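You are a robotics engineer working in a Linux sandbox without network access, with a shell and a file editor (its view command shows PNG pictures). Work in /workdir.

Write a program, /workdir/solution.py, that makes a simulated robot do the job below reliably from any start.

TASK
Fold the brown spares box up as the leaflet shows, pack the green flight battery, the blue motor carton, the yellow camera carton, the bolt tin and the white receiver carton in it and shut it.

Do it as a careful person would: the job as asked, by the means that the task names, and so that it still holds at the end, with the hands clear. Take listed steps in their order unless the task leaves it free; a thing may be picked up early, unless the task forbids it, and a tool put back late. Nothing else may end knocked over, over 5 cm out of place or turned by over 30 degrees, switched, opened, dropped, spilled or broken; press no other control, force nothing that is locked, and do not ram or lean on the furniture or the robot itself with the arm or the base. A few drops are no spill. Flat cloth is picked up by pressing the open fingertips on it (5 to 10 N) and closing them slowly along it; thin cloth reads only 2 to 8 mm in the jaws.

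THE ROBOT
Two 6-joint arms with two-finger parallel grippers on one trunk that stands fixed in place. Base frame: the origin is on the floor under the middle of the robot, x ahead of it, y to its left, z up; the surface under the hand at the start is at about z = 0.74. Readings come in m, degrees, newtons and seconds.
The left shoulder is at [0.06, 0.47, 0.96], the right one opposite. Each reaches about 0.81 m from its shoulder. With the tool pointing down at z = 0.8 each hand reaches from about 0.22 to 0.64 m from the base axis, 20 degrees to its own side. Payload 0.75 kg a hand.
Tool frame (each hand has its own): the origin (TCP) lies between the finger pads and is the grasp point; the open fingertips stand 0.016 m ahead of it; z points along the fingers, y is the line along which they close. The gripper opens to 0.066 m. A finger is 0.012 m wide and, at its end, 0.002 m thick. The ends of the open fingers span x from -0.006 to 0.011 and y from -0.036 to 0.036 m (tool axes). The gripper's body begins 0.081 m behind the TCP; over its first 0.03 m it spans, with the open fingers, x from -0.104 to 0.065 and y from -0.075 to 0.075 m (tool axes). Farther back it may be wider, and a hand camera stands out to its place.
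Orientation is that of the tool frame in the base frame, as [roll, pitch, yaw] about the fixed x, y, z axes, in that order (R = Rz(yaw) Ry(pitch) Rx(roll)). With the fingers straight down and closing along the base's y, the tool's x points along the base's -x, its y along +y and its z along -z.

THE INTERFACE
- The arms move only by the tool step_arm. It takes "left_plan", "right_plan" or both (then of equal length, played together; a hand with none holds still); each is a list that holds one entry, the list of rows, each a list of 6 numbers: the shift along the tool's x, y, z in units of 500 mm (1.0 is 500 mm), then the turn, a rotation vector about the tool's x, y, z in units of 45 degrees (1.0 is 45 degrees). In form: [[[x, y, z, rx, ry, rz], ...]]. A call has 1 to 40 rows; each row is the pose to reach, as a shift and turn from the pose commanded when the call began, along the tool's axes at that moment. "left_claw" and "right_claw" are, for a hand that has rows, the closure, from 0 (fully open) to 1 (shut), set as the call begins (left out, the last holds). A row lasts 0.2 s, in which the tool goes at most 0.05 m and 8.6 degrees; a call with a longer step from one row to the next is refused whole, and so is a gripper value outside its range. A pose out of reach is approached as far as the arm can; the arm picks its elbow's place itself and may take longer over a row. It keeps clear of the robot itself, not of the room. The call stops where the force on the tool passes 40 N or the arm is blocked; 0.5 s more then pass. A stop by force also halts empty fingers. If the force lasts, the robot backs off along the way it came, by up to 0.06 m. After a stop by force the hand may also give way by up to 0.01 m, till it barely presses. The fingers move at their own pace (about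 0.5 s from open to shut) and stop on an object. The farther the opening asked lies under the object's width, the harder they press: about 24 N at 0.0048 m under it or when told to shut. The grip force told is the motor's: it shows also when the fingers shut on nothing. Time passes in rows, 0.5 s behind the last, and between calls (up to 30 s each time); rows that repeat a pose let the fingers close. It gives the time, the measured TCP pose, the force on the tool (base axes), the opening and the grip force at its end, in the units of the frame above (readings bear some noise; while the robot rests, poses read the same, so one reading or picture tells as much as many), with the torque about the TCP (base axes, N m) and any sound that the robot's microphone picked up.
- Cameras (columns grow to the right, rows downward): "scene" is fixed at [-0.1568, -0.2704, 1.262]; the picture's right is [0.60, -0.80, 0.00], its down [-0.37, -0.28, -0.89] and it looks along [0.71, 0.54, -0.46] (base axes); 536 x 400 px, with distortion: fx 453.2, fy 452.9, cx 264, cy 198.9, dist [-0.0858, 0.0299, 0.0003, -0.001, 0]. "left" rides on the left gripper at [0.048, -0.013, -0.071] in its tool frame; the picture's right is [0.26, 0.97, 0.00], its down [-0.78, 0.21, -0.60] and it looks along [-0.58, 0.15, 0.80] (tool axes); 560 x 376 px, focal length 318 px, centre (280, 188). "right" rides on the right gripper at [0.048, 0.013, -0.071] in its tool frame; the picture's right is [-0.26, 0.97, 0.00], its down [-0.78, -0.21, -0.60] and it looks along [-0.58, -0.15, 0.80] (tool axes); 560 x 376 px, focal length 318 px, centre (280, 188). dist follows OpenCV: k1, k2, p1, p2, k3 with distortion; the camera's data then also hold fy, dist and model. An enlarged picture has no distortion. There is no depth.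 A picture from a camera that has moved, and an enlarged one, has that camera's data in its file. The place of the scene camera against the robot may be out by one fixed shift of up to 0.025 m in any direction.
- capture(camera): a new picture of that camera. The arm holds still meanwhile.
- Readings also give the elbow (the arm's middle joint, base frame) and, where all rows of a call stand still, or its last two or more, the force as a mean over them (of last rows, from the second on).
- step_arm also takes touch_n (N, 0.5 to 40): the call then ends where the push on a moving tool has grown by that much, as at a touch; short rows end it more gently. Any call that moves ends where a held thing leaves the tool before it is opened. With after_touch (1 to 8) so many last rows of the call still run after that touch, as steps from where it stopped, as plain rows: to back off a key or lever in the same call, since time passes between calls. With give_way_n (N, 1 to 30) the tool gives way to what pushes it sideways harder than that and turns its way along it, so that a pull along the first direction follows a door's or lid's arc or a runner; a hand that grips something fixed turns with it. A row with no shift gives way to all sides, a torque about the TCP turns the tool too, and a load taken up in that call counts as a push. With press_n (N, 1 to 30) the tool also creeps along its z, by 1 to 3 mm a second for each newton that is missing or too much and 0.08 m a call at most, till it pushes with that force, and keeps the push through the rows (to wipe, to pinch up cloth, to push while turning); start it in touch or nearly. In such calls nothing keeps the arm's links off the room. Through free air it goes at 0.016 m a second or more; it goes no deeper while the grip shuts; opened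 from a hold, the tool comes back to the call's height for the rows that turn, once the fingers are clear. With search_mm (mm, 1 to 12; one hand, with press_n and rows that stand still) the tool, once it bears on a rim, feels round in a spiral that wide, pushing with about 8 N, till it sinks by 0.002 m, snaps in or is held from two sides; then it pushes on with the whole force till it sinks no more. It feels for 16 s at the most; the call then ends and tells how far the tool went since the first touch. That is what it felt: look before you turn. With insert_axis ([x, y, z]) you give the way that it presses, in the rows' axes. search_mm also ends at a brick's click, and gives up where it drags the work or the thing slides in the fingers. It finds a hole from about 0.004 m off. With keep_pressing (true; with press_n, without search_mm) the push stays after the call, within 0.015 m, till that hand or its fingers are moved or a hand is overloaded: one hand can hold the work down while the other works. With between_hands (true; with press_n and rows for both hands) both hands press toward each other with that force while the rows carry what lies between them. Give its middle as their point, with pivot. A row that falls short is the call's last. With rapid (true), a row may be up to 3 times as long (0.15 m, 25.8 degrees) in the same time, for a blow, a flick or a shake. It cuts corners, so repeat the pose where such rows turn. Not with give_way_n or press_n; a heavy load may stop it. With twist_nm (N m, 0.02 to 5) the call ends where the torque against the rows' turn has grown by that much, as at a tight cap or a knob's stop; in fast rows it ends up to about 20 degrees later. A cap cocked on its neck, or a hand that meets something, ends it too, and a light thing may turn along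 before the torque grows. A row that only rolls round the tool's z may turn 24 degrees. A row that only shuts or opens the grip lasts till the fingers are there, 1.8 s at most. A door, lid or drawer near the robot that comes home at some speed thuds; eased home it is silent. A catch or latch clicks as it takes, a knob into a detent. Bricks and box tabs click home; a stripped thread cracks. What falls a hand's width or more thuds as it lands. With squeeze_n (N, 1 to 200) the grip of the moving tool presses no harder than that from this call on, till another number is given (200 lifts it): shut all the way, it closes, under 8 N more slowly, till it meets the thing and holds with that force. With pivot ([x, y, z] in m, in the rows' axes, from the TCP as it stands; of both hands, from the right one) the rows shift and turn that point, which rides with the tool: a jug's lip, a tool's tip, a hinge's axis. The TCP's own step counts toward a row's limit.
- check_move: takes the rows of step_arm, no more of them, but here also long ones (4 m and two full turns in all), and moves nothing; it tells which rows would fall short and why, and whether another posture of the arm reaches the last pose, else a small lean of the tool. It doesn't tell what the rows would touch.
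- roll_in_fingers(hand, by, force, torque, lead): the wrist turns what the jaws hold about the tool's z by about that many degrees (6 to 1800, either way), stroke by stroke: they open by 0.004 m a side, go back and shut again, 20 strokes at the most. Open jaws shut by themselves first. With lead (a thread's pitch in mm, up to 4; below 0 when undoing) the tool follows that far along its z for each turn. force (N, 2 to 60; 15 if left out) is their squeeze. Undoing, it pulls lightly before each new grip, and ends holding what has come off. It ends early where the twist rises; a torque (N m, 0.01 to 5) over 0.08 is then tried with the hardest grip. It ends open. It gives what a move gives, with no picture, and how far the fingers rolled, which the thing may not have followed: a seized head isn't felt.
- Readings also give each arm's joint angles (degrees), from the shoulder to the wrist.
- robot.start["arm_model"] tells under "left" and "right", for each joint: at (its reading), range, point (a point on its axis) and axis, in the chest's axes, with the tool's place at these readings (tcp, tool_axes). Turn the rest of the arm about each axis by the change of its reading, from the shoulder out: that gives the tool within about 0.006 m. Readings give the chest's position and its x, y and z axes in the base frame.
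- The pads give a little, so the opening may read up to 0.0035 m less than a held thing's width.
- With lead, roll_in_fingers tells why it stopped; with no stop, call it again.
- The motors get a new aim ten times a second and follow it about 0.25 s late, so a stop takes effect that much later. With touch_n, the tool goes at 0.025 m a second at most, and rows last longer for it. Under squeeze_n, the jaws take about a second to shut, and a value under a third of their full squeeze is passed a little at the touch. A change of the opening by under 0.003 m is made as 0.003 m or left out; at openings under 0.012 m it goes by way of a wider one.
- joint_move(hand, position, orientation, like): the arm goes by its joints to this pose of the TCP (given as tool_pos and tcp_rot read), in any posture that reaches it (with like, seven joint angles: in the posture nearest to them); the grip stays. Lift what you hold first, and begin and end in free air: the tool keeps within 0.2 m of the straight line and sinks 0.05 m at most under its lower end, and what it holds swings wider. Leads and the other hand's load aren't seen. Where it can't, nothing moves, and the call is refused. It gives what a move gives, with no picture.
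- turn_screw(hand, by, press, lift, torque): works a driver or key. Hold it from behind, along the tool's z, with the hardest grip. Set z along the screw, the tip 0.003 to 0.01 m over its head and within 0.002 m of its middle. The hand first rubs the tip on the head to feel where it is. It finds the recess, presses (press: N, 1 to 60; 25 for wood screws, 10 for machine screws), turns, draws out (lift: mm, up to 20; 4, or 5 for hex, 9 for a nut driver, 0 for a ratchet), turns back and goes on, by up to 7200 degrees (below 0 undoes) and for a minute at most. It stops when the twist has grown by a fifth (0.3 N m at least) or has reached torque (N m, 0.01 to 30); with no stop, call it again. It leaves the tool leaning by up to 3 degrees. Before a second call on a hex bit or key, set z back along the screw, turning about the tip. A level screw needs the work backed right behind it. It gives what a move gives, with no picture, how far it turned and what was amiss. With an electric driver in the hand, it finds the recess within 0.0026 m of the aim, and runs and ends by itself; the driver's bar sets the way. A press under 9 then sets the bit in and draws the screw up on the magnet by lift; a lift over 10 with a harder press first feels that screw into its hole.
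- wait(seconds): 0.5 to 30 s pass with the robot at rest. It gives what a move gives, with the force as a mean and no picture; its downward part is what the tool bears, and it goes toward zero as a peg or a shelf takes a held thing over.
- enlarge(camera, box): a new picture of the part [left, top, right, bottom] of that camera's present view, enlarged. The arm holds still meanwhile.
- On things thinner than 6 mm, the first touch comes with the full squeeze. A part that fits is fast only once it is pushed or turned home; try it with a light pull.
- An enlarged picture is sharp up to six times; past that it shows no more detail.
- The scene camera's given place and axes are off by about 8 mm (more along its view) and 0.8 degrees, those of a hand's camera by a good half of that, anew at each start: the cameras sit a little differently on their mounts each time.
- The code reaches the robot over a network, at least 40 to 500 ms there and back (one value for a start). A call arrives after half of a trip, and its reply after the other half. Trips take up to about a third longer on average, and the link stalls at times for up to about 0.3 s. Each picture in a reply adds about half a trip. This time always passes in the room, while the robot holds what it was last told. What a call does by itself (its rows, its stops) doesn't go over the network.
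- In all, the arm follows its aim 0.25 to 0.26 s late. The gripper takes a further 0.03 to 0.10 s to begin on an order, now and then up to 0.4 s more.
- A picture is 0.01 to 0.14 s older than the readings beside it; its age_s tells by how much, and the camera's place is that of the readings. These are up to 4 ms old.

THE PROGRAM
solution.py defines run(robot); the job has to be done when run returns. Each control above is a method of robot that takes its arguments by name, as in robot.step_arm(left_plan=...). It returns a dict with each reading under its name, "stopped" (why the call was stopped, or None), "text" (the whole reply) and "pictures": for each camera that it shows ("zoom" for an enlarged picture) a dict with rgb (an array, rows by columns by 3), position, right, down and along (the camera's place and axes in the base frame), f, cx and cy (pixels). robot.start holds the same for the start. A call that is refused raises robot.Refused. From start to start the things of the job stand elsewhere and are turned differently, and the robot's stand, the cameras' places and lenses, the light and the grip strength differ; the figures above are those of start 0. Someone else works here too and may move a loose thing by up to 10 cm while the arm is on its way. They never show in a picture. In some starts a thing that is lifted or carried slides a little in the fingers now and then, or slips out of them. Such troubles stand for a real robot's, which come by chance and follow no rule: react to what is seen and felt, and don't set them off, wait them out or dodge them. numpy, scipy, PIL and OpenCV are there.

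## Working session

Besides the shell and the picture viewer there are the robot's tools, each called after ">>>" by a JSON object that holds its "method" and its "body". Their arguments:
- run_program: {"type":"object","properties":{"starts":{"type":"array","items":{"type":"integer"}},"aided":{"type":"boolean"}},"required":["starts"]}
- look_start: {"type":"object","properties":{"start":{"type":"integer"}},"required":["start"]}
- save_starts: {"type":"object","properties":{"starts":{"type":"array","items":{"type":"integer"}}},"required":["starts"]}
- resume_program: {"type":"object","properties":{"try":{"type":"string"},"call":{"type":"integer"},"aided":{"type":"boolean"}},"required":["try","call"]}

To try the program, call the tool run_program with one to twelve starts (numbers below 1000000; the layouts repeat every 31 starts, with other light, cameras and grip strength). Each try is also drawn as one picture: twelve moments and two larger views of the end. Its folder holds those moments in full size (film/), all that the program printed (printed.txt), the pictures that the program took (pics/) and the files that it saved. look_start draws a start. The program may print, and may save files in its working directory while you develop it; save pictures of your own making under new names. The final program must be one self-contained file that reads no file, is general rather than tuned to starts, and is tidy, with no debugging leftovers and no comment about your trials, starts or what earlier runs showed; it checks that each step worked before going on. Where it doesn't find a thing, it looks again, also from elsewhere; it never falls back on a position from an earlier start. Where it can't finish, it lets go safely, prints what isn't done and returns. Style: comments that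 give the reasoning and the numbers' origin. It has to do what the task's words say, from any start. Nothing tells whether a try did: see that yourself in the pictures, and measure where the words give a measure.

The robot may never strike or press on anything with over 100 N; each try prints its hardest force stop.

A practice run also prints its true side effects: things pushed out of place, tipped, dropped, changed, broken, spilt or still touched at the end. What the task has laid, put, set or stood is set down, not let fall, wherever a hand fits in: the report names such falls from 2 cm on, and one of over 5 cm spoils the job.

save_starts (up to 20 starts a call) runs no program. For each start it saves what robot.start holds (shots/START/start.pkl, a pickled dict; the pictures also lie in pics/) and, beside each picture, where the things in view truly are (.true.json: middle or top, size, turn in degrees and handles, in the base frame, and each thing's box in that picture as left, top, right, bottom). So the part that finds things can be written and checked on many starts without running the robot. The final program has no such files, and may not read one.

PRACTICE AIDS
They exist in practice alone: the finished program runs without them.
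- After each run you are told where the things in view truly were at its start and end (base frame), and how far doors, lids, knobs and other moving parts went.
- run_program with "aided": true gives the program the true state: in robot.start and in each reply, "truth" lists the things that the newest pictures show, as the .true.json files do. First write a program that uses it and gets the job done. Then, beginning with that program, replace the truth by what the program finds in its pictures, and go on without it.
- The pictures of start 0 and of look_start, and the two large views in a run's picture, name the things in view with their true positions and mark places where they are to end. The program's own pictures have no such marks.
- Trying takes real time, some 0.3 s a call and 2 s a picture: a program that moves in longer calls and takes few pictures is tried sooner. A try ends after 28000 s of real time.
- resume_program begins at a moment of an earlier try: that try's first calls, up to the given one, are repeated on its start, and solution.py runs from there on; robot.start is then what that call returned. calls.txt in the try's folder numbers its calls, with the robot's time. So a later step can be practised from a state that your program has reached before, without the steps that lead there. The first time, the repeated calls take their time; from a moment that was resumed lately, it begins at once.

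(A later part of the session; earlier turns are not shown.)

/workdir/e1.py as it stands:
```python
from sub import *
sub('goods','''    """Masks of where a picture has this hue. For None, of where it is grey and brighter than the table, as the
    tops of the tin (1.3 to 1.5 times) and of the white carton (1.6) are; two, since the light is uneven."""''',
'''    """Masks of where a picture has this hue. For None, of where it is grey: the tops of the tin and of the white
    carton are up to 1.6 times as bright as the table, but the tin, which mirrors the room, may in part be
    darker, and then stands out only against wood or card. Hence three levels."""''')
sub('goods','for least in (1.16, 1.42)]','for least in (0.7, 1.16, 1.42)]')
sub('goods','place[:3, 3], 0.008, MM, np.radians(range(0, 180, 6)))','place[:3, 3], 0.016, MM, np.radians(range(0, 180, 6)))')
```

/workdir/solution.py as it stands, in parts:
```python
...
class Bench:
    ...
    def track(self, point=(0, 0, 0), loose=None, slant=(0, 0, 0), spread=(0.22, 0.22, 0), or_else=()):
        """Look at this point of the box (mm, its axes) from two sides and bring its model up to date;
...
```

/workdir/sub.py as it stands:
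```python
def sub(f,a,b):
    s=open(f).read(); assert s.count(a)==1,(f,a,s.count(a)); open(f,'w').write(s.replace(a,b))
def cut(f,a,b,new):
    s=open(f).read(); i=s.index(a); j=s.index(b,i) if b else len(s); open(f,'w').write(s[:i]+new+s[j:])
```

```bash
cd /workdir; cat src/fold.py
```

```text
from survey import *
# ---------------------------------------------------------------- creasing

INNER, MIDDLE, OUTER = -1, 0, 1


class Stance:
    """A hand that works across a crease: the jaws close at right angles to it.

    Places are in mm from the crease: x outward, z up. 'roll' tips the hand's top inward, about
    the crease. Free choices, made for the arm's sake: which finger is the outer one ('flip'),
    a lean about the line along which the jaws close, and the place along the crease."""

    def __init__(self, arm, frame, flip=1, lean=0, along=0):
        self.arm, self.frame, self.flip, self.lean, self.along = arm, frame, flip, lean, along

    def tip(self, which, width):
        """The lowest point of that fingertip; its edge is 10 mm wide."""
        return finger(which * self.flip, width * MM) + X * 5 * MM * np.clip(-self.lean / 5, -1, 1)

    def at(self, which, x, z, roll, width):
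        R = self.frame[:3, :3] @ spin(1, -np.radians(roll))
        R = tool(np.zeros(3), np.zeros(3), -R[:, 2], self.flip * R[:, 0])[:3, :3] @ spin(1, np.radians(self.lean))
        return pose(R, apply(self.frame, np.array([x, self.along, z]) * MM) - R @ self.tip(which, width))

    def where(self, which):
        """x and z of a fingertip, as the readings have it."""
        return apply(inv(self.frame) @ self.arm.now, self.tip(which, self.arm.width / MM))[::2] / MM

    def go(self, rig, key, step=0.012, **options):
        for _ in range(2):
            try:
                return rig.move(self.arm, self.at(*key), step=step, about=self.tip(key[0], key[4]), **options)
            except Slipped:  # card that slides on a finger ends the call early
                continue

    def lag(self, key):
        """How far (mm) the fingertip has stayed above its aim."""
        return self.where(key[0])[1] - key[2]


def stance(bench, name, keys, places=(0,), most_lean=30):
    """The left hand's best stance at this crease for these poses, and how good it is."""
    options = [Stance(bench.rig.left, bench.box.crease(name), flip, lean, along) for flip in (1, -1)
               for lean in range(-most_lean, most_lean + 1, 10) for along in places]
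    return bench.best(bench.rig.left, [(abs(s.lean) / 2 + abs(s.along) / 8, [s.at(*key) for key in keys], s) for s in options],
                      f"work at the {name}")


def polar(r, angle, out=0.0):
    """The point r mm up a panel that stands at this angle, 'out' mm off its outer side."""
    a = np.radians(angle)
    return r * np.cos(a) + out * np.sin(a), r * np.sin(a) - out * np.cos(a)


def sprung(angle):
    """Where a crease comes to rest after it was bent this far (measured on this card)."""
    return 0.6 * (angle - 13)


PRESS = 17  # N on the fingertip that holds the blank down


def bear(rig, st, which, x, z, roll, width, force=PRESS):
    """Set one fingertip down at x, z and press with it. Returns where the readings have it."""
    arm, tip = st.arm, st.tip(which, width)
    arm.press, arm.drag = 0, np.zeros(3)
    path = rig.trace(arm, [st.at(which, x, z + rise, roll, width) for rise in (7, 0)], 0.005, tip)
    rig.play({arm: path}, loaded=True, rest=0)
    arm.press, arm.press_at = force, tip
    rig.play({arm: [arm.aim]}, loaded=True, rest=0)
    return st.where(which)


class Rocker:
    """A hand whose inner fingertip pins the blank beside a crease while the hand rolls about that
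    tip and the jaws move. Both jaws move alike, so the hand has to go along with them."""

    def __init__(self, bench, st, back, wide, height):
        self.rig, self.st, self.arm, self.roll = bench.rig, st, st.arm, 0.0
        rig = self.rig
        bench.travel(st.arm, st.at(INNER, -back, height + 40, 0, wide), OPEN)
        rig.move(st.arm, st.at(INNER, -back, height + 18, 0, wide), st.at(INNER, -back, height + 8, 0, wide),
                 step=0.015, width=wide * MM, squeeze_n=200)
        x, z = -back - 0.7 * (st.where(INNER)[0] + back), 0.0
        if height < 3:
            # The outer tip has to graze the table, which may end before the panel does. So both
            # tips feel the card, and the hand rolls till the outer one is the card's 3 mm lower.
            outer = bear(rig, st, OUTER, x + 0.6 * wide, 0, -4, wide, 8)[1]
            st.arm.press = 0
            st.go(rig, (OUTER, x + 0.6 * wide, 8, 0, wide), loaded=True, rest=0)
            st.go(rig, (INNER, x, 8, 0, wide), loaded=True, rest=0)
            z = bear(rig, st, INNER, x, 0, 2, wide, 8)[1]
            self.roll = np.degrees((outer - 2.9 - z) / wide)
        self.x, self.z = bear(rig, st, INNER, x, z, self.roll, wide)

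    @property
    def width(self):
        return self.arm.width / MM

    def to(self, roll, width, shut=0.0, squeeze=7, pace=3.5, press=PRESS):
        """Roll while the jaws go to 'width'; they are told to shut by 'shut' mm more. Under 8 N
        they close 2.8 mm in a row, and they open faster than the arm can follow."""
        st, arm = self.st, self.arm
        for _ in range(2):
            n = int(max(abs(roll - self.roll) / pace, (self.width - width) / 2.8)) + 1
            path = [arm.aim]
            for k in range(1, n + 1):
                w = width if width > self.width else self.width + (width - self.width) * k / n
                path.append(arm.solve(st.at(INNER, self.x, self.z, self.roll + (roll - self.roll) * k / n, w), path[-1]))
                if path[-1] is None:
                    raise Trouble(f"the {arm.side} hand cannot roll there")
            arm.press, arm.press_at = press, st.tip(INNER, width)
            # While the jaws squeeze, a pull inward moves their load from the pinning finger to the outer one.
            arm.drag = -st.frame[:3, 0] * (0.33 if shut else 0)
            try:
                self.rig.play({arm: path[1:]}, {arm: (width - shut) * MM}, loaded=True, rest=0, squeeze_n=squeeze)
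                self.roll = roll
                break
            except Slipped:  # the panel's edge has begun to slide on the finger, as it has to
                x, z = st.where(OUTER) - st.where(INNER)
                self.roll = np.degrees(np.arctan2(z, x))

    def leave(self):
        """Ease off and open in steps: a rolled hand that opens at once rams its lower fingertip into
        the table. The blank stays pinned until the panel has sprung back. A tip that has slid into
        the crease would lift the blank, unless the hand rolls upright first."""
        self.to(self.roll, min(self.width + 3, 66), squeeze=200, press=7)
        for _ in range(6):
            width = min(self.width + 8 / np.sin(np.radians(max(self.roll, 20))), 66)
            self.to(self.roll, width, squeeze=200, press=7)
            if width > 58:
                break
        self.to(15, 66, squeeze=200, pace=6, press=7)
        self.arm.press = 0
        back = self.arm.goal @ pose(p=-Z * 0.025)
        self.rig.move(self.arm, back, shifted(back, Z * 0.04), step=0.015, rest=0)


def carried(length, back, up, roll):
    """The opening at this roll if the panel's edge sticks to the outer finger 'up' mm above the tip."""
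    a = np.radians(roll)
    along, across = back * np.cos(a), back * np.sin(a) + up
    return along + np.sqrt(max(length ** 2 - across ** 2, 0))


def peel(bench, st, length, back):
    """Raise a flat panel: the outer fingertip grips its 3 mm cut edge and carries it round."""
    hand = Rocker(bench, st, back, min(back + length + 7, 66), 0)
    level = hand.roll
    hand.to(level, back + length, 8, 11)
    hand.to(level + 4, hand.width, 8, 11, pace=1)
    hand.to(20, hand.width - 1, 7, 11)
    hand.to(42, hand.width - 3.5, 5, 9, press=PRESS + 3)
    hand.leave()
    return 48


def bend(bench, st, length, angle, limit):
    """Take a low panel on: it is carried by its edge, since that slides on the finger only when
    50 degrees steeper than the hand's roll. If it gets steep enough so, the closing jaws push it
    round the crease. Returns the angle that it aimed at."""
    edge, height = polar(length, angle, 1.5)
    back = 61.5 - edge
    hand = Rocker(bench, st, back, 66, height)
    hand.to(0, back + edge - 2, 6)
    short = back + edge - hand.width
    for roll, press in ((22, PRESS), (44, PRESS + 3)):  # the steeper panel takes more of the load off the pin
        hand.to(roll, max(carried(length, back, height - 3, roll) - short, hand.width - 10), 2, press=press)
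    most = 44 + np.degrees(np.arcsin(min((0.7 * back + height - 3) / length, 1)))
    if most > 86:
        most = min(limit, 128)
        width = back * np.sin(np.radians(most - 5)) / np.sin(np.radians(most - 49))
        while hand.width > width + 2:
            before, step = hand.width, min(12, hand.width - width)
            hand.to(44, before - step)
            if hand.width > before - 0.4 * step:
                break
    hand.leave()
    return most


def take_panel(rig, T, squeeze=200):
    """The left hand goes the last bit to a panel and shuts on it."""
    rig.move(rig.left, T, step=0.015, rest=0)
    rig.grip(rig.left, 0, rows=4, squeeze_n=squeeze)
    if not 1 * MM < rig.left.width < 14 * MM:
        raise Trouble("the card is not between the jaws")


def fold_over(bench, name, length, most):
    """Take a standing panel by its faces and turn it about its crease. The hand can follow it to
    135 degrees; from there the upper fingertip presses it on."""
    rig, arm, angle = bench.rig, bench.rig.left, bench.box.angle[name]
    start, rest = max(angle, 78), sprung(most) + 3
    askew = np.radians(start - angle)

    def held(a, r=length - 11):
        return MIDDLE, *polar(r, a), a - 90, 3

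    def pushed(a):
        """Askew between the jaws, the panel holds them a little open."""
        return OUTER, *polar(length - 11, a, 1.5), 45, 3 + 11 * np.sin(np.radians(a - 140))

    st = stance(bench, name, [held(start, length + 35), held(start), held(110), held(135)], (0, 25, -25))[0]
    bench.travel(arm, st.at(*held(start, length + 35)), (24 + 2 * length * np.sin(askew)) * MM)
    take_panel(rig, st.at(*held(start, length * np.cos(askew) - 11)))
    rig.move(arm, *[st.at(*held(a)) for a in np.linspace(start, min(most, 135), 7)], step=0.014)
    if most > 137:
        # At 137 degrees the roots of a side's ears meet the floor; each degree more takes 2 N.
        # The jaws keep a light grip, or the box would slide away from under the fingertip.
        for a, force in ((144, 11), (148, 17), (152, 22), (155, 26)) if "side" in name else ((152, 5), (most, 11)):
            arm.press, arm.press_at, arm.drag = force, st.tip(OUTER, 6), -st.frame[:3, 0] * 0.15
            st.go(rig, pushed(a), 0.005, squeeze_n=11, loaded=True)
            if np.linalg.norm(arm.force) > 28:  # the robot stops at 40 N
                break
        arm.press = 0
        st.go(rig, held(135), 0.005, squeeze_n=200, loaded=True)
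    rig.move(arm, *[st.at(*held(a)) for a in np.linspace(min(most, 135), rest, 5)], step=0.014)
    rig.grip(arm, 24 * MM, rows=1)
    st.go(rig, held(rest, length + 35), 0.02, rest=0)
    return most


# For each kind of panel: its length and the pin's place behind the crease for the first lift (mm), the
# angle at which it has to rest at the least, and how far it is bent for that. The sides must stand
# upright, or their ears prop the inner wall; so must the wings, or they land on the sides. The flap
# is left short: its spring holds the lid shut.
CREASING = {"side": (51.5, 8, 77, 150), "wing": (43, 8, 85, 168), "flap": (44, 8, 57, 117), "top": (57.3, 3.5, 30, 85)}
ROCKING = [(INNER, -10, 0, 0, 66), (INNER, -10, 0, 44, 50), (INNER, -30, 0, 0, 66), (INNER, -30, 0, 44, 25), (INNER, -20, 80, 0, 66)]


def crease(bench, name):
    """Card springs back by almost half, and the jaws span little more than a panel, so the panel
    is taken up in three or four goes, with a look after each."""
    length, back, least, most = CREASING[name.split()[-1]]
    point = apply(PANELS[name].crease, -X * 0.03) / MM

    def stands():
        return bench.track(point, {name: (0, 93)})[name] >= least

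    def go():
        nonlocal most
        angle = bench.box.angle[name]
        if angle > 52:
            reached = fold_over(bench, name, length, most)
            most += 5
        else:
            st = stance(bench, name, ROCKING, (0, 25, -25))[0]
            reached = peel(bench, st, length, back) if angle < 8 else bend(bench, st, length, angle, most)
        bench.box = bench.box.bent({name: sprung(reached)})

    bench.track(point)
    bench.until(stands, go, f"fold the {name} up", 10)


# ---------------------------------------------------------------- moving the box

def berth(bench, y, extra, name):
    """A way to the best place for the box; none if it is well where it is. Near x = 0.42, with the
    lid to the right, the left arm reaches every crease. 'extra' are points (mm) where the fingers will
    need room. Where the table is crowded, the crease that comes next, 'name', goes first: the hand
    has to pin it on the table and within 0.52 m of the shoulder, also when rolled inward."""
    box, ground = bench.box, bench.ground
    skin = np.vstack(Box(np.eye(4), box.angle).slabs())[::2]
    needed = np.vstack([skin, np.pad(extra, ((0, 0), (0, 1))) * MM])
    now = np.r_[box.place[:2, 3], np.degrees(heading_of(box.place)) % 360]

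    def place(p):
        return on_table(p[0], p[1], np.radians(p[2]), box.place[2, 3])

    def crowding(p, points):
        points = apply(place(p), points)
        return max(0.012 - min(ground.at(ground.to_things, points).min(), points[:, 0].min() - 0.13), 0) / MM

    def cost(p):
        work = apply(place(p) @ PANELS[name].crease, np.outer([-0.008, -0.12], X))[:, :2]
        far = np.linalg.norm(work - bench.rig.left.chain.shoulder[:2], axis=1).max() - 0.52
        misses = np.r_[(p - [0.42, y, 178]) / [0.015, 0.07, 7], max(far, 0) / 0.02, max(ground.EDGE + 0.005 - work[0, 0], 0) / 0.005]
        return np.sum(misses ** 2) + crowding(p, needed) / 3

    goal = min((np.array([x, v, a]) for x in np.arange(0.39, 0.48, 0.01) for v in np.arange(0.1, 0.47, 0.01)
                for a in range(158, 191, 4)), key=cost)
    if cost(now) < cost(goal) + 0.8:
        return []
    t = np.linspace(0, 1, 17)[:, None]
    ways = [(np.hypot(dx, dy) * 50 + abs(goal[2] + turn - now[2]) / 30, now + t * (goal + [0, 0, turn] - now) + np.sin(np.pi * t) * [dx, dy, 0])
            for dx in np.arange(-0.12, 0.1, 0.03) for dy in np.arange(-0.09, 0.1, 0.03) for turn in (-360, 0, 360)]
    return [place(p) for p in min(ways, key=lambda way: way[0] + sum(crowding(p, skin) for p in way[1]) / 4)[1]]


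def wall_grips(bench, name):
    """Grips from above on a standing wall: (cost, pose in the box's axes)."""
    frame = inv(bench.box.place) @ bench.box.crease(name)
    return [(abs(lean) / 4, Stance(bench.rig.left, frame, flip, lean).at(MIDDLE, -3.2 if name == "front wall" else 1, 16, 0, 30))
            for flip in (1, -1) for lean in range(-40, 41, 10)]


def carry_by_wall(bench, poses):
    """Take the wall at the first pose, go through the others and let go."""
    rig, arm = bench.rig, bench.rig.left
    bench.travel(arm, shifted(poses[0], Z * 0.06), 36 * MM)
    take_panel(rig, poses[0])
    rig.move(arm, *poses[1:], step=0.014)
    rig.grip(arm, 30 * MM, rows=2)
    rig.move(arm, shifted(poses[-1], Z * 0.06), step=0.02, rest=0)


def slide(bench, wall, *needs):
    """Slide the box to its berth by a standing wall, with a new grip where the wrist runs out."""
    def go():
        way = berth(bench, *needs)
        for end in (17, 12, 8, 4):
            options = [(cost, [shifted(way[0] @ G, Z * 0.06)] + [B @ G for B in way[:end]], G) for cost, G in wall_grips(bench, wall)]
            if max(ease(bench.rig.left, poses) for _, poses, _ in options) > 0:
                break
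        G = bench.best(bench.rig.left, options, f"take the {wall}", 30 * MM)[0]
        carry_by_wall(bench, [B @ G for B in way[:end]])
        bench.box = Box(way[end - 1], bench.box.angle)

    def there():
        bench.track((0, 30, 0), {wall: (60, 93)} if "side" in wall else None)
        return not berth(bench, *needs)

    if berth(bench, *needs):
        bench.until(there, go, "slide the box within reach", 5)


def back_wall(bench):
    """Look at the open box and return how far its back wall is up."""
    return bench.track((0, 60, 0), {"back wall": (0, 36)})["back wall"]


def raise_back(bench):
    """A pull on the lid would only lift the empty box. So the box is tipped over the back wall's crease,
    with the lid on the table, till the wall meets the back ears. Nothing holds the wall there before
    the lid is shut: the crease's spring and the lid's weight bring it back to about 25 degrees."""
    def go():
        angles = 90 - np.abs(np.arange(-90, 91, 15))
        way = [shifted(bench.box.place @ PANELS["back wall"].folded(-a), Z * min(a / 4, 3) * MM) for a in angles]
        options = [(cost, [shifted(way[0] @ G, Z * 0.06)] + [B @ G for B in way], G) for cost, G in wall_grips(bench, "front wall")]
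        G = bench.best(bench.rig.left, options, "take the front wall", 30 * MM)[0]
        carry_by_wall(bench, [B @ G for B in way])
        bench.box = bench.box.bent({"back wall": 25})

    bench.until(lambda: back_wall(bench) > 16, go, "raise the back wall")


def pin(bench):
    """The right hand holds the lid down with both open fingertips, so that the blank cannot slide."""
    rig, arm = bench.rig, bench.rig.right
    if arm.pinning:
        return
    bench.make_room(arm, apply(bench.box.place, Y * 0.29))
    options = []
    for x, y in ((0, 335), (0, 295), (0, 255), (40, 335), (-40, 335)):
        point = apply(bench.box.place, np.array([x, y, 2]) * MM)
        out = unit((point - arm.chain.shoulder) * [1, 1, 0])
        for lean in range(0, 51, 10):
            for flip in (1, -1):
                T = tool(TIP + X * 5 * MM * flip * (lean > 0), point, rot(np.cross(out, Z), lean) @ -Z, flip * np.cross(Z, out))
                options.append((lean / 5 + (335 - y + abs(x)) / 20, [shifted(T, Z * 0.06), T], T))
    T = bench.best(arm, options, "hold the lid down")[0]
    bench.travel(arm, shifted(T, Z * 0.06), OPEN)
    rig.move(arm, shifted(T, Z * 0.01), step=0.02, rest=0)
    rig.move(arm, T, step=0.005, rest=0)
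    arm.press, arm.press_at, arm.drag, arm.pinning = 14, TIP, np.zeros(3), True
    rig.play({arm: [arm.aim]}, loaded=True)


def unpin(bench):
    arm = bench.rig.right
    if arm.pinning:
        arm.press, arm.pinning = 0, False
        bench.rig.move(arm, shifted(arm.goal, Z * 0.01), shifted(arm.goal, Z * 0.06), step=0.015, loaded=True)
    bench.travel(arm, PARK)


# ---------------------------------------------------------------- ears and walls

def holding(box, name, point, toward, flip, lean):
    """The tool pose that pinches this point of a panel (mm on the flat blank), with the fingers
    pointing 'toward' along the panel and leaning in its plane."""
    along = spin(2, np.radians(lean)) @ np.r_[toward, 0.0]
    return box.frame(name) @ tool(TIP, np.r_[np.array(point) * MM, CARD / 2], along, flip * Z)


def fold_ear(bench, name):
    """Turn an ear so far that it rests square. While the sides are loose a push only bends them, so
    the jaws take a front ear. A back ear is pushed with shut fingers, which get it nearer to the side:
    it runs 18 degrees ahead of them. Left short of square, it would jam the back wall."""
    rig, arm, side = bench.rig, bench.rig.left, PANELS[name].parent
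    sx, sy = np.sign(PANELS[name].crease[:2, 3])
    ahead, most, least = (0, 160, 58) if "front" in name else (18, 180, 86)

    def look():
        # Seen from the box's middle, an ear that is not in stands out against the table.
        return bench.track((sx * 80, sy * 80, 0), {side: (70, 93), name: (-18, 90)}, (-0.35 * sx, 0, 0))[name] > least

    def go():
        nonlocal least
        least -= 2  # an ear that will go no farther has to do
        pin(bench)
        look()
        box = bench.box
        start, wall, rest = box.angle[name] - 1.8 * ahead, (box.angle[side] + 88) / 2, sprung(most) - 1.8 * ahead

        def poses(flip, lean):
            def at(ear, height=130):
                return holding(box.bent({name: ear, side: wall}), name, (sx * height, sy * 128), (-sx, 0), flip, lean)
            return ([at(start, 180)] + [at(a) for a in np.linspace(start, most - ahead, 12)]
                    + [at(a) for a in np.linspace(most - ahead, rest, 6)] + [at(rest, 180)])

        above, held, *turn, away = bench.best(arm, [(abs(a) / 3, poses(f, a), poses(f, a)) for f in (1, -1) for a in range(-30, 31, 10)],
                                              f"turn the {name}", 30 * MM)[0]
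        bench.travel(arm, above, 0 if ahead else 30 * MM)
        if ahead:
            rig.move(arm, held, *turn, away, step=0.016)
        else:
            take_panel(rig, held, 10)
            rig.move(arm, *turn, step=0.016)
            rig.grip(arm, 24 * MM, rows=1, squeeze_n=200)
            rig.move(arm, away, step=0.02, rest=0)
        bench.box = box.bent({name: min(sprung(most), 86)})

    bench.until(look, go, f"turn the {name} in", 4)


def raise_front(bench):
    """Crease the front wall and its top with the inner wall as a handle; a push would only lift the blank.
    The top has two creases 6 mm apart, and the tabs reach their slots only if the outer one has been
    bent square. So the second grip is on the strip between them, and the hand pushes along the front
    wall as it turns; both put more of the load on that crease."""
    rig, arm, box = bench.rig, bench.rig.left, bench.box
    front, top = max(box.angle["front wall"], 0), box.angle["wall top"]
    start = max(top, min(top + 22, 65 - front))

    def poses(flip, lean):
        def at(front, top, reach=146):
            return holding(box.bent({"front wall": front, "wall top": top}), "inner wall", (0, -reach), (0, 1), flip, lean)
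        return ([at(front, start, 235), at(front, start, 184)],
                [shifted(at(a, max(top, front + start - a), 184), -Z * 2 * MM) for a in np.linspace(front, 68, 6)] + [at(30, top, 184)],
                [at(30, top + 3)],
                [at(a, b) for a, b, _ in dip],
                [at(5, 104), at(11, 76), at(40, 70), at(66, 62), at(92, 56), at(68, 66), at(44, 76)],
                [at(44, 76, 225)])

    dip = (44, 45, 18), (45, 72, 18), (44, 97, 16), (25, 117, 13), (6, 133, 11)  # front wall, top, newtons
    options = [(abs(a) / 4, poses(f, a)) for f in (1, -1) for a in range(-30, 31, 10)]
    (above, held), lift, (deeper,), turn, carry, away = bench.best(arm, [(cost, sum(way, []), way) for cost, way in options],
                                                                "take the inner wall", 30 * MM)[0]
    bench.travel(arm, above, 58 * MM)
    take_panel(rig, held)
    rig.move(arm, *lift, step=0.014)
    flat = arm.width
    for more in (0, 2, 4):  # fingertips that have passed the inner crease are propped open by its kink
        rig.grip(arm, (16 if more else 44) * MM, rows=2)
        take_panel(rig, deeper @ pose(p=Z * more * MM))
        if arm.width > flat + 0.4 * MM:
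            break
    for T, (a, _, force) in zip(turn, dip):
        arm.press, arm.press_at, arm.drag = force * np.sin(np.radians(a)), TIP, box.place[:3, 1] / np.tan(np.radians(a))
        rig.move(arm, T, step=0.014, loaded=True)
    arm.press = 0
    rig.move(arm, *carry, step=0.014, loaded=True)
    rig.grip(arm, 36 * MM, rows=1)
    rig.move(arm, *away, step=0.02, rest=0)
    bench.box = box.bent({"front wall": 42, "wall top": 76})


LOCKED = {"front wall": 89.5, "wall top": 85, "inner wall": 95, "left side": 89, "right side": 89,
          "left front ear": 90, "right front ear": 90}


def roll_over(bench):
    """The open jaws push the front wall upright and sink over it like a fork, with the inner fingertip
    on the inner wall's arc. For the last 20 degrees the tabs scrape along the floor, which takes the
    jaws' whole force at the wall's very edge. True if the tabs were heard to click into their slots."""
    rig = bench.rig
    fork = [(OUTER, *key) for key in ((-1, 36, -38, 48), (0.5, 33.5, -33, 47), (0.5, 31.5, -28, 46), (1, 29.5, -25, 45.5), (1, 28, -22, 45),
                                      (1.5, 25, -16, 42), (1.5, 22, -10, 39), (1.5, 18, -4, 35), (1.5, 12, 0, 30), (1.5, 4, 3, 27))]
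    start = (OUTER, 95, 36, -38, 48)
    st = stance(bench, "front wall", [start] + fork[::3], most_lean=10)[0]
    bench.travel(st.arm, shifted(st.at(*start), Z * 0.04), 48 * MM)
    st.go(rig, start, 0.015, rest=0, squeeze_n=200)
    for key in fork:
        st.go(rig, key, 0.008 if key is fork[0] else 0.004, width=key[4] * MM, loaded=True)
        for roll in (-5, 0) * 4:  # rocking lets the ears slide back to the front wall
            if st.lag(key) < 4:
                break
            st.go(rig, (*key[:3], key[3] + roll, key[4]), 0.004, loaded=True)
    rig.text = ""
    for _ in range(4):
        for roll in (0, -6, 4):
            st.go(rig, (OUTER, 1.5, 3.5, roll, max(st.arm.width / MM - 8, 9)), 0.004, width=0, loaded=True)
        if st.arm.width < 10 * MM:
            st.go(rig, (OUTER, 3, 3.5, 0, 13), 0.004, width=13 * MM, loaded=True, rest=3)
        if "click" in rig.text:
            break
    rig.grip(st.arm, 30 * MM if "click" in rig.text else OPEN, rows=2)
    st.go(rig, (MIDDLE, -3, 90, 0, 30), 0.015)
    return "click" in rig.text


def lock_front(bench):
    """Raise the front wall and roll its inner wall over. It is locked if the tabs have clicked and
    the wall, which would spring back to about 50 degrees, stands upright by itself."""
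    clicked = False

    def look():
        states = [{"front wall": 50, "wall top": 70, "inner wall": 30}, LOCKED]
        return bench.track((0, -70, 0), {"front wall": (0, 100), "wall top": (20, 110)}, or_else=() if clicked else states)["front wall"]

    def go():
        nonlocal clicked
        pin(bench)
        if bench.box.angle["front wall"] < 28:
            raise_front(bench)
            bench.track((0, -70, 0), {"front wall": (0, 100), "wall top": (30, 110)})
        clicked |= roll_over(bench)
        bench.box = bench.box.bent(LOCKED)

    bench.until(lambda: look() > 80 and clicked, go, "lock the front wall", 5)
    bench.box = bench.box.bent(LOCKED)
```

```bash
cd /workdir; cat src/arm.py
```

```text
from kin import *
from lens import *
# ---------------------------------------------------------------- the arms

class Trouble(Exception):
    """A step did not work."""


class Stopped(Trouble):
    """The robot ended a move by itself."""


class Slipped(Stopped):
    """What the fingers held has left them."""


# The fingers as the scene camera shows them (tool axes, m): each ends in an edge 10 mm wide and
# 1.3 mm thick, 16 mm ahead of the TCP. From there back the inner face falls away by 0.095, the
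# outer face by 0.43, and the two narrow sides by 0.2 (+x) and 0.35 (-x).
TIP = np.array([3.6, 0, 16]) * MM
OPEN = 66 * MM


def finger(k, width=OPEN):
    """The middle of the inner edge of the fingertip on the side k (+1 or -1) of the tool's y."""
    return TIP + [0, k * width / 2, 0]


@lru_cache
def hand_points(width):
    """Points on the hand's skin (tool axes), about 7 mm apart on the fingers, which come first."""
    points = []
    for k in (-1, 1):
        for d in range(0, 85, 7):
            inner, outer = width / MM / 2 + 0.095 * d, width / MM / 2 + min(1.3 + 0.43 * d, 30)
            xs = np.linspace(max(-1.4 - 0.35 * d, -28), 8.6 + 0.2 * d, 2 + d // 14)
            points += [(x, k * y, 16 - d) for x in xs for y in (inner, outer)]
    # the jaws' rail, the camera, its bracket on the other side, and the wrist
    for xs, half, z in (((-22, 22), 77, -74), ((48, 65), 35, -62), ((-104, -80, -55), 25, -94), ((-35, 35), 35, -170)):
        points += [(x, y, z - dz) for x in xs for y in np.linspace(-half, half, 7) for dz in (0, 30)]
    return np.array(points) * MM


def claw_for(width):
    return float(np.clip(1 - width / OPEN, 0, 1))


def tool(point, at, along, across):
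    """Tool pose with its own 'point' at 'at', the fingers along 'along', y near 'across'."""
    z = unit(along)
    y = unit(across - z * np.dot(across, z))
    R = np.c_[np.cross(y, z), y, z]
    return pose(R, at - R @ point)


class Arm:
    """One arm, driven by where its fingers truly are.

    A joint comes to rest short of its command by its friction and its sag, both measured from
    commands and readings in free air, so every row is sent that much farther. The errors
    of its build are found anew at each start (see calibrate)."""

    FRICTION = np.radians([0.13, 1.0, 0.36, 0.08, 0.16, 0.15])
    SAG = np.radians([0, 2.88, 1.45, 2.4, 2.0, 0])  # per metre of level lever
    STIFFNESS = np.array([170, 195, 300, 75, 135, 10.0])  # N m per radian
    press, press_at = 0.0, TIP  # newtons with which this point of the tool bears down
    drag = np.zeros(3)  # how hard it pulls along the table meanwhile, as a share of that
    pinning = False  # it holds the blank down while the other hand works
    lost = False  # after a stop the commanded pose is known to some millimetres only

    def __init__(self, side, start):
        self.side = side
        self.chain = Chain(side, start)
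        self.read(start)
        self.told_mount = inv(self.reading) @ camera_pose(start["pictures"][side])
        self.correct(np.zeros(20))
        self.command = self.reading
        self.aim = self.q         # joint angles last aimed at
        self.slack = np.zeros(6)  # where each joint stands in its friction band, -1 to 1
        self.drift = np.zeros(3)  # what the command has to lie beside the model's

    def correct(self, errors):
        """Take these errors into account: of the joints' zeros (6), of the camera's seat (6), of the
        fingers' seat (3), and of the arm's seat on the trunk (5: its turn is the first joint's zero)."""
        self.zero = errors[:6]
        self.mount = pose(p=errors[6:9]) @ self.told_mount @ nudge(np.r_[0, 0, 0, errors[9:12]])
        self.seat = pose(p=errors[12:15])
        self.stand = pose(p=self.chain.shoulder) @ nudge(np.r_[errors[15:], 0]) @ pose(p=-self.chain.shoulder)

    def read(self, reply):
        R = Rot.from_euler("xyz", reply[self.side + "_tcp_rot"], degrees=True).as_matrix()
        self.reading = pose(R, reply[self.side + "_tool_pos"])
        coarse = np.radians(np.delete(reply[self.side + "_joint angles"], 2))
        fine = self.chain.inverse(self.reading, coarse)
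        self.q = fine if fine is not None and np.abs(fine - coarse).max() < 0.03 else coarse
        self.width = reply[self.side + "_gripper_width"]
        self.force = np.array(reply[self.side + "_ft_force"])

    def true(self, q):
        return self.stand @ self.chain.forward(q + self.zero) @ self.seat

    @property
    def now(self):
        return self.true(self.q)

    @property
    def goal(self):
        return self.true(self.aim)

    def solve(self, T, near=None):
        q = self.chain.inverse(inv(self.stand) @ T @ inv(self.seat), near)
        return None if q is None else q - self.zero

    def margin(self, q):
        """How many degrees q keeps from the joints' ends, a straight elbow (11.3) and the
        wrist's singular posture; below 0 it should not be used."""
        if q is None:
            return -180.0
        low, high = self.chain.limits.T
        return np.degrees(min((q - low).min() - 0.07, (high - q).min() - 0.07, q[2] - 0.40, q[4] - 0.14))

    def sag(self, q):
        T, axes, points = self.chain.links(q)
        loads = np.array([points[3]] * 3 + [T[:3, 3]] * 3)
        return self.SAG * (np.cross(loads - points, Z) * axes).sum(1)

    def lean(self, q):
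        """How far each joint is to be sent beyond q for the hand to bear down."""
        T, axes, points = self.chain.links(q)
        force = self.press * (self.drag - Z)
        return np.cross(axes, apply(T, self.press_at) - points) @ force / self.STIFFNESS

    def lead(self, q, slack):
        """How far each joint is to be sent ahead for its friction. The shoulder's grows with the
        arm's weight on it; where the hand bears down, the table carries much of that."""
        wrist = self.chain.links(q)[2][3] - self.chain.shoulder
        lead = self.FRICTION * slack
        lead[1] *= (0.33 + 1.8 * np.hypot(*wrist[:2])) * (1 - min(self.press / 17, 1) * (0.7 if slack[1] < 0 else 0.2))
        return lead

    def rows(self, path, loaded):
        """Commands for a path of joint angles. Under load the reading lags on purpose, so the
        path goes on from the last aim; in free air it goes on from the reading."""
        last, slack, out = self.aim if loaded else self.q, self.slack, []
        for q in path:
            slack = np.clip(slack + (q - last) / np.radians(0.1), -1, 1)
            sent = q + self.sag(q) + self.lean(q) + self.lead(q, slack)
            T = self.chain.forward(np.clip(sent, *(self.chain.limits.T + [[0.015], [-0.015]])))
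            out.append((shifted(T, self.drift), q, slack))
            last = q
        return out


class Rig:
    """The robot with both its arms."""

    ROW, TURN = 0.048, 8.3  # the most that a row may go, m and degrees

    def __init__(self, robot):
        self.robot = robot
        self.left, self.right = self.arms = [Arm(s, robot.start) for s in ("left", "right")]
        self.text = ""

    def other(self, arm):
        return self.left if arm is self.right else self.right

    def call(self, name, **args):
        try:
            reply = getattr(self.robot, name)(**args)
        except self.robot.Refused as refusal:
            raise Trouble(f"the robot refused a move: {refusal}") from None
        if "left_tool_pos" in reply:
            for arm in self.arms:
                arm.read(reply)
            self.text += reply["text"]
        return reply

    def jump(self, arm, q):
        """Go by the joints, in free air. It also makes the commanded pose known exactly."""
        T = arm.chain.forward(q + arm.sag(q))
        self.call("joint_move", hand=arm.side, position=T[:3, 3].tolist(),
                  orientation=Rot.from_matrix(T[:3, :3]).as_euler("xyz", degrees=True).tolist(),
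                  like=np.insert(np.degrees(q), 2, 0).tolist())
        arm.command, arm.aim, arm.drift, arm.lost = T, q, np.zeros(3), False
        arm.slack = np.clip((q - arm.q) / arm.FRICTION, -1, 1)

    def play(self, paths, width=None, loaded=False, rest=1, **options):
        """Send {arm: joint angles for each row}."""
        n = max(len(p) for p in paths.values()) + rest
        plans = {a: a.rows(list(p) + [p[-1]] * (n - len(p)), loaded) for a, p in paths.items()}
        steps = {a: [] for a in plans}
        for i in range(n):  # split the rows that the friction's lead has made too long
            before = {a: plans[a][i - 1][0] if i else a.command for a in plans}
            parts = max(int(max(np.divide(gap(before[a], plans[a][i][0]), (self.ROW, self.TURN)))) + 1
                        for a in plans)
            for a in plans:
                T, q, slack = plans[a][i]
                steps[a] += [(blend(before[a], T, (k + 1) / parts), q, slack) for k in range(parts)]
        for a, w in (width or {}).items():
            options[a.side + "_claw"] = claw_for(w)
        for first in range(0, len(next(iter(steps.values()))), 40):
            args = dict(options)
            for a in steps:
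                moves = [inv(a.command) @ s[0] for s in steps[a][first:first + 40]]
                args[a.side + "_plan"] = [[np.r_[D[:3, 3] / 0.5, np.degrees(rotvec(D[:3, :3])) / 45].tolist()
                                           for D in moves]]
            reply = self.call("step_arm", **args)
            stopped = reply["stopped"] or ("out of reach" in reply["text"] and "a pose was out of reach")
            if stopped:  # both hands' commands are now their measured poses
                for a in self.arms:
                    a.command, a.aim = a.chain.forward(a.q + a.sag(a.q)), a.q
                    a.slack, a.lost = np.zeros(6), True
                for a in self.arms:
                    if a.pinning and a not in paths:
                        self.play({a: [a.aim]}, loaded=True, rest=0)
                    else:
                        a.press, a.pinning = 0.0, False
                raise (Slipped if "left the tool" in stopped else Stopped)(stopped)
            for a in steps:
                a.command, a.aim, a.slack = steps[a][first:first + 40][-1]

    def trace(self, arm, poses, step=0.01, about=TIP):
        """Joint angles along straight lines through the poses, 'step' m (or 300 degrees
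        for each metre of it) a row."""
        T, q, path = arm.goal, arm.aim, []
        for goal in poses:
            d = np.linalg.norm(apply(goal, about) - apply(T, about))
            n = int(max(d / step, gap(T, goal)[1] / min(7.0, 500 * step))) + 1
            for k in range(n):
                q = arm.solve(blend(T, goal, (k + 1) / n, about), q)
                if q is None:
                    raise Trouble(f"the {arm.side} hand does not reach {goal[:3, 3].round(3)}")
                path.append(q)
            T = goal
        return path

    def move(self, arm, *poses, step=0.01, about=TIP, width=None, **options):
        return self.play({arm: self.trace(arm, poses, step, about)},
                         None if width is None else {arm: width}, **options)

    def swing(self, arm, *stations, width=None):
        """A free move through these joint angles, straight in the joints, 33 mm a row at the most."""
        fine = np.vstack([np.linspace(a, b, 9)[:-1] for a, b in zip((arm.aim,) + stations, stations)] + [stations[-1]])
        poses = [arm.true(q) for q in fine]
        rows = np.cumsum([0] + [max(np.divide(gap(a, b), (0.033, 7.2))) + 1e-6 for a, b in zip(poses, poses[1:])])
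        marks = np.linspace(0, rows[-1], int(rows[-1]) + 2)[1:]
        self.play({arm: np.array([np.interp(marks, rows, joint) for joint in fine.T]).T}, None if width is None else {arm: width})
        if gap(arm.now, arm.goal)[0] > 0.012:
            self.jump(arm, arm.aim)
        if gap(arm.now, arm.goal)[0] > 0.025:
            arm.aim, arm.lost = arm.q, True
            raise Trouble(f"the {arm.side} hand did not get where it was sent")

    def settle(self, arm, within=1 * MM, about=TIP, tries=4):
        """In free air, bring the reading to the aim; returns what is left."""
        for i in range(tries + 1):
            off = apply(arm.goal, about) - apply(arm.now, about)
            if np.linalg.norm(off) < within or i == tries:
                return off
            arm.drift = np.clip(arm.drift + 0.6 * off, -0.02, 0.02)
            self.play({arm: [arm.aim]})

    def grip(self, arm, width, rows=3, **options):
        return self.play({arm: [arm.aim] * rows}, {arm: width}, loaded=True, rest=0, **options)

    def look(self, arm=None):
        """A picture of a hand's camera, with the joint angles at which it was taken, or of the
        scene camera. "open" is 0 where the hand's own fingers may be."""
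        name = arm.side if arm else "scene"
        shot = dict(self.call("capture", camera=name)["pictures"][name])
        shot["pose"], shot["open"] = camera_pose(shot), np.ones(shot["rgb"].shape[:2], np.uint8)
        if arm:
            q = arm.chain.inverse(shot["pose"] @ inv(arm.told_mount), arm.q)
            shot["q"] = arm.q if q is None else q
            shot["pose"] = arm.true(shot["q"]) @ arm.mount
            points = hand_points(OPEN)
            fingers = [apply(arm.true(shot["q"]), points[(k * points[:, 1] > 0) & (points[:, 2] > -0.06)]) for k in (-1, 1)]
            shot["open"] -= cv2.dilate(painted(shot, fingers), np.ones((13, 13)))
        return shot


def camera_pose(shot):
    U, _, V = np.linalg.svd(np.c_[shot["right"], shot["down"], shot["along"]])
    return pose(U @ V, shot["position"])
```

```bash
cd /workdir; sed -i "s/sub('goods'/sub('src\/goods.py'/" e1.py; PYTHONPATH=. python3 e1.py; grep -n "0.7, 1.16\|0.016, MM" src/goods.py; cat src/main.py src/shut.py; cat build.py
```

```text
42:        return [(light > least) & (np.abs(brown) < 0.05) & (np.abs(tint) < 0.06) for least in (0.7, 1.16, 1.42)]
104:            if match(shot, other, np.array(its_size) * MM, foot, place[:3, 3], 0.016, MM, np.radians(range(0, 180, 6)))[0] > share:
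from shut import *
# ---------------------------------------------------------------- the job

def fold_sides(bench):
    """The side that the hand reaches better comes first; it is then the handle to bring the other within reach."""
    def rating(name):
        try:
            st, score = stance(bench, name, ROCKING, (0, 25, -25))
        except Trouble:
            return -np.inf
        # The outer fingertip has to sink below the card. Before x = 0.26 it may meet the robot's own stand.
        return score - max(0.26 - apply(st.at(INNER, -8, 0, 0, 66), st.tip(OUTER, 66))[0], 0) / (1.5 * MM)

    first, second = sorted(("left side", "right side"), key=rating, reverse=True)
    try:
        crease(bench, first)
    except Trouble:
        first, second = second, first
        crease(bench, first)
    slide(bench, first, 0.33, [(-70, -235), (0, -235), (70, -235), (-165, 0), (165, 0)], second)
    crease(bench, second)


def fold_front(bench):
    for name in ("left front ear", "right front ear"):
        fold_ear(bench, name)
    crease(bench, "wall top")
    lock_front(bench)


def fold_back(bench):
    for name in ("left back ear", "right back ear"):
        fold_ear(bench, name)
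    unpin(bench)


def fold_lid(bench):
    """Wings and flap can be creased only while the lid lies flat on the table."""
    for name in ("right lid wing", "left lid wing", "lid flap"):
        slide(bench, "front wall", 0.42, [(-60, -140), (60, -140), (-155, 245), (155, 245), (0, 385)], name)
        crease(bench, name)


STEPS = (("find the box and the goods", survey), ("fold the sides up", fold_sides), ("fold and lock the front wall", fold_front),
         ("turn the back ears in", fold_back), ("crease the lid's wings and its flap", fold_lid), ("raise the back wall", raise_back),
         ("pack the goods", pack), ("shut the box", shut))


def leave(bench):
    """Both hands let go and go back to where they are clear of everything."""
    for arm in bench.rig.arms:
        try:
            if bench.is_low(arm):
                bench.withdraw(arm)
            if bench.box:
                bench.travel(arm, PARK)
        except Trouble as trouble:
            print(f"the {arm.side} hand stays where it is: {trouble}")


def run(robot):
    bench = Bench(Rig(robot))
    for i, (_, step) in enumerate(STEPS):
        try:
            step(bench)
        except Trouble as trouble:
            print(f"Gave up: {trouble}. Not done: {'; '.join(what for what, _ in STEPS[i:])}.")
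            break
    else:
        print("The box is folded, packed and shut.")
    leave(bench)
from pack import *
# ---------------------------------------------------------------- shutting

def with_lid(box, wall, lid, flap):
    return box.bent({"back wall": wall, "lid": lid, "lid flap": flap})


# The lid's slope, the flap's angle, how far behind and before their crease the fingertips lie, and how
# far the box has slid back by then (mm). The table holds it with about 1.4 N only, so the flap needs all
# its length as a lever. Its edge passes the front wall at a slope of 164.5, if it is bent by 91 or more.
# The jaws go on closing there: an edge that has landed on the wall is then pushed off it.
BEND_IN = ((150, 70, 40, 36, 0), (153, 80, 42, 38, 0), (156, 90, 44, 39, 1), (159, 96, 44, 39, 4), (162, 99, 42, 38, 8))
PUSH_OFF = ((164.5, 101, 39, 37, 12), (166.5, 108, 35, 34, 14), (167.5, 116, 32, 31, 15), (169.5, 114, 32, 26, 15))
SINK_IN = ((172, 106, 33, 18, 14), (175, 98, 36, 9, 13))


def on_lid(box, wall, lid, along, flap=0):
    """The outer face 'along' mm beyond the flap's crease, as a stance at the front wall counts."""
    frame = with_lid(box, wall, lid, flap).frame("lid flap" if along > 0 else "lid")
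    return apply(inv(box.crease("front wall")) @ frame, np.array([0, 315.5 + along, 0]) * MM)[::2] / MM


def sweep_keys(box):
    """The way in and the poses that bring the lid over to a slope of 149. The back wall has to stand
    before the lid is bent by 57, or the wings catch on the back ears. In new card its crease gives first,
    so the rear fingertip hooks behind the lid's corner; a lid that has been bent before is pushed near its hinge."""
    wall, lid = box.angle["back wall"], box.angle["lid"]
    if lid < 20:
        keys = []
        for a in np.linspace(min(wall, 80), 90, 6):
            roll = 12 * (90 - a) / 65
            keys.append((INNER, *on_lid(box, a, lid + 5 * (a - wall) / 65, 0) + polar(22, roll - 90), roll, 66))
        keys += [(INNER, *on_lid(box, 90, a, -19), roll, 66) for a, roll in ((20, 5), (30, 10), (40, 15), (50, 20), (57, 22))]
    else:
        keys = [(OUTER, *on_lid(box, a, b, along), 33, 66)
                for a, b, along in ((wall, lid, -151), (62, 49, -148), (72, 52, -141), (81, 55, -123), (86, 57, -93), (88, 59, -50), (88, 59, -8))
                if a >= wall]
    which, x, z, roll, width = keys[0]
    way_in = [(which, x - 22 - 90 * np.tan(np.radians(roll)) * k, z + 90 * k, roll, width) for k in (1, 0)]
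    return way_in + keys + [(INNER, *on_lid(box, 90, 59, -40), 8, 66)]


def tuck_keys(box, rows, farther=0):
    """Poses with one fingertip on the lid and one on the flap. Their push keeps the back wall at 86 degrees."""
    keys = []
    for slope, flap, behind, before, slid in rows:
        rear, front = on_lid(box, 86, slope - 86, -behind), on_lid(box, 86, slope - 86, before, flap)
        dx, dz = front - rear
        keys.append((INNER, rear[0] - slid - farther, rear[1], np.degrees(np.arctan2(dz, dx)), min(np.hypot(dx, dz), 66)))
    return keys


def close_lid(bench):
    """Sweep the lid over. Then the jaws close on its corner like a fork, which bends the flap in, and
    carry it down till the flap is behind the front wall. A fingertip pushes it home."""
    rig, box = bench.rig, bench.box
    slope = box.angle["back wall"] + box.angle["lid"]
    sweep = sweep_keys(box) if slope < 150 else []
    press = [(INNER, *on_lid(box, 90, angle, -44), 3, 66) for angle in (85, 88, 90.5)]
    st = stance(bench, "front wall", sweep[::2] + tuck_keys(box, BEND_IN + PUSH_OFF)[1::2] + press[-1:], most_lean=10)[0]

    def follow(keys, step):
        for key in keys:
            st.go(rig, key, step, width=key[4] * MM, squeeze_n=16, rest=0, loaded=True)
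            if np.linalg.norm(st.where(key[0]) - key[1:3]) > 16:
                raise Trouble("the lid has caught on something")

    def tuck(first):
        """The lid is not let go between the tries: it would spring up."""
        for farther in range(first, first + 13, 4):
            keys = tuck_keys(box, PUSH_OFF, farther)
            follow(keys, 0.003)
            if st.lag(keys[-1]) < 6:
                return follow(tuck_keys(box, SINK_IN, farther), 0.004)
        raise Trouble("the flap does not go in")

    if sweep:
        bench.travel(st.arm, st.at(*sweep[0]), OPEN)
        st.go(rig, sweep[1], 0.02)
        follow(sweep[2:], 0.01)
        follow(tuck_keys(box, BEND_IN), 0.004)
        tuck(0)
    elif slope < 168:  # the flap's edge rests on the front wall
        key, = tuck_keys(box, [(slope - 1, 70, 42, 36, 0)])
        bench.travel(st.arm, st.at(*key) @ pose(p=-Z * 0.05), OPEN)
        st.go(rig, key)
        tuck(-8)
    else:
        bench.travel(st.arm, shifted(st.at(*press[0]), Z * 0.04), OPEN)
    for key in press:
        st.go(rig, key, 0.004, width=OPEN, squeeze_n=200)
        if st.lag(key) > 4:
            break
    rig.move(st.arm, shifted(st.arm.goal, Z * 0.02), shifted(st.arm.goal, Z * 0.12), step=0.015)
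    bench.box = with_lid(box, 89, 90, 88).bent({"left lid wing": 88, "right lid wing": 88})


def shut(bench):
    """A lid whose flap has not caught springs up, to about 45 degrees at both creases."""
    def is_shut():
        states = [{"back wall": wall, "lid": lid, "lid flap": 66} for wall, lid in ((25, 0), (45, 45))]
        angle = bench.track((0, 60, 60), {"back wall": (0, 92), "lid": (-3, 93)}, spread=(0.55, 0.15, 0), or_else=states)
        return angle["back wall"] + angle["lid"] > 176

    if not is_shut():
        bench.until(is_shut, lambda: close_lid(bench), "shut the lid", 6)
import sys,re
# usage: build.py part1.py part2.py ... -> solution.py
out=[]
for f in sys.argv[1:]:
    t=open(f).read()
    t=re.sub(r'(?m)^from \w+ import \*.*\n','',t)
    out.append(t)
open('/workdir/solution.py','w').write('\n\n'.join(out))
```

```bash
cd /workdir; python3 build.py $(cat parts.txt); python3 unused.py; wc solution.py; head -40 solution.py; grep -n -i "start [0-9]\|trial\|run [0-9]\|debug\|TODO\|open(" solution.py; rm -rf src_102; cp -r src src_102; cp solution.py cand_102.py
```

```text
import 1 ['lru_cache']
import 2 ['product']
import 4 ['cv2']
import 5 ['np']
import 6 ['least_squares']
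import 7 ['Rot']
dups []
unused local go least 1681
unused local go clicked 1799
unused local go set_down 1961
  2144  14663 106160 solution.py
from functools import lru_cache
from itertools import product

import cv2
import numpy as np
from scipy.optimize import least_squares
from scipy.spatial.transform import Rotation as Rot

MM = 1e-3
X, Y, Z = np.eye(3)


# ---------------------------------------------------------------- geometry

def unit(v):
    v = np.asarray(v, float)
    return v / np.linalg.norm(v)


def rot(axis, deg):
    return cv2.Rodrigues(unit(axis) * np.radians(deg))[0]


def rotvec(R):
    return Rot.from_matrix(R).as_rotvec()


def pose(R=None, p=(0, 0, 0)):
    T = np.eye(4)
    if R is not None:
        T[:3, :3] = R
    T[:3, 3] = p
    return T


def inv(T):
    return pose(T[:3, :3].T, -T[:3, :3].T @ T[:3, 3])


def apply(T, points):
825:                trials = [box.bent({name: a}) for a in np.arange(least, most + 1, 3.0)]
826:                box = max(trials, key=lambda b: sum(np.vdot(np.float32(painted(s, b.slabs())), evidence(s)) for s in shots)
```

```bash
cd /workdir; head -5 src/kin.py; cat parts.txt; sed -n 812,832p solution.py; head -5 good_100.py; ls src
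```

```text
from functools import lru_cache
from itertools import product

import cv2
import numpy as np
src/kin.py src/lens.py src/arm.py src/see.py src/box.py src/track.py src/goods.py src/bench.py src/survey.py src/fold.py src/pack.py src/shut.py src/main.py
            expected += (sample(evidence(shot), beyond[free])[:, 1] != 0).sum()
    return found, expected


def refit(box, shots, loose, search=True):
    """Fit the box's place and the creases {name: (least, most)} to pictures, with a 'search' over their
    whole range or from where they are; all other bent creases may give a little. Returns the share of
    its outline that the pictures bear out, and the box."""
    names, known = [name for name in PANELS if name in loose or box.angle[name]], box.angle
    views = [inv(shot["pose"]) for shot in shots]
    for reach in (26, 13, 6, 3):
        if search and reach in (26, 6):
            for name, (least, most) in loose.items():
                trials = [box.bent({name: a}) for a in np.arange(least, most + 1, 3.0)]
                box = max(trials, key=lambda b: sum(np.vdot(np.float32(painted(s, b.slabs())), evidence(s)) for s in shots)
                          - 3 * abs(b.angle[name] - box.angle[name]))
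        found = [outline_edges(box, shot, reach) for shot in shots]
        prior = np.array([(box if name in loose else Box(box.place, known)).angle[name] for name in names])
        doubt = np.array([8 if name in loose else 1 for name in names])  # degrees, for the cost of a pixel

        def moved(x):
from functools import lru_cache
from itertools import product

import cv2
import numpy as np
arm.py
bench.py
blank.py
box.py
fold.py
goods.py
kin.py
lens.py
main.py
pack.py
see.py
shut.py
survey.py
track.py
```

```bash
cd /workdir; cat > e1.py <<'E'
from sub import *
sub('src/kin.py','from functools import lru_cache','''"""Fold the spares box as its leaflet shows, pack the five goods in it and shut it.

The flat blank is also the target on which both arms and their cameras are calibrated. From then on a
model of the box, with an angle for each crease, is fitted to pictures of the left hand's camera after
every step, and a step that has not worked is done again. The left hand folds, packs and shuts; the
right one holds the blank down and fetches the goods that the left one cannot reach.
"""
from functools import lru_cache''')
sub('src/track.py','trials = [box.bent','states = [box.bent')
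sub('src/track.py','box = max(trials,','box = max(states,')
E
PYTHONPATH=. python3 e1.py; python3 build.py $(cat parts.txt); python3 unused.py | tail -4; python3 -c "import solution"; head -12 solution.py; rm -rf src_102; cp -r src src_102; cp solution.py cand_102.py
```

```text
dups []
unused local go least 1688
unused local go clicked 1806
unused local go set_down 1968
"""Fold the spares box as its leaflet shows, pack the five goods in it and shut it.

The flat blank is also the target on which both arms and their cameras are calibrated. From then on a
model of the box, with an angle for each crease, is fitted to pictures of the left hand's camera after
every step, and a step that has not worked is done again. The left hand folds, packs and shuts; the
right one holds the blank down and fetches the goods that the left one cannot reach.
"""
from functools import lru_cache
from itertools import product

import cv2
import numpy as np
```

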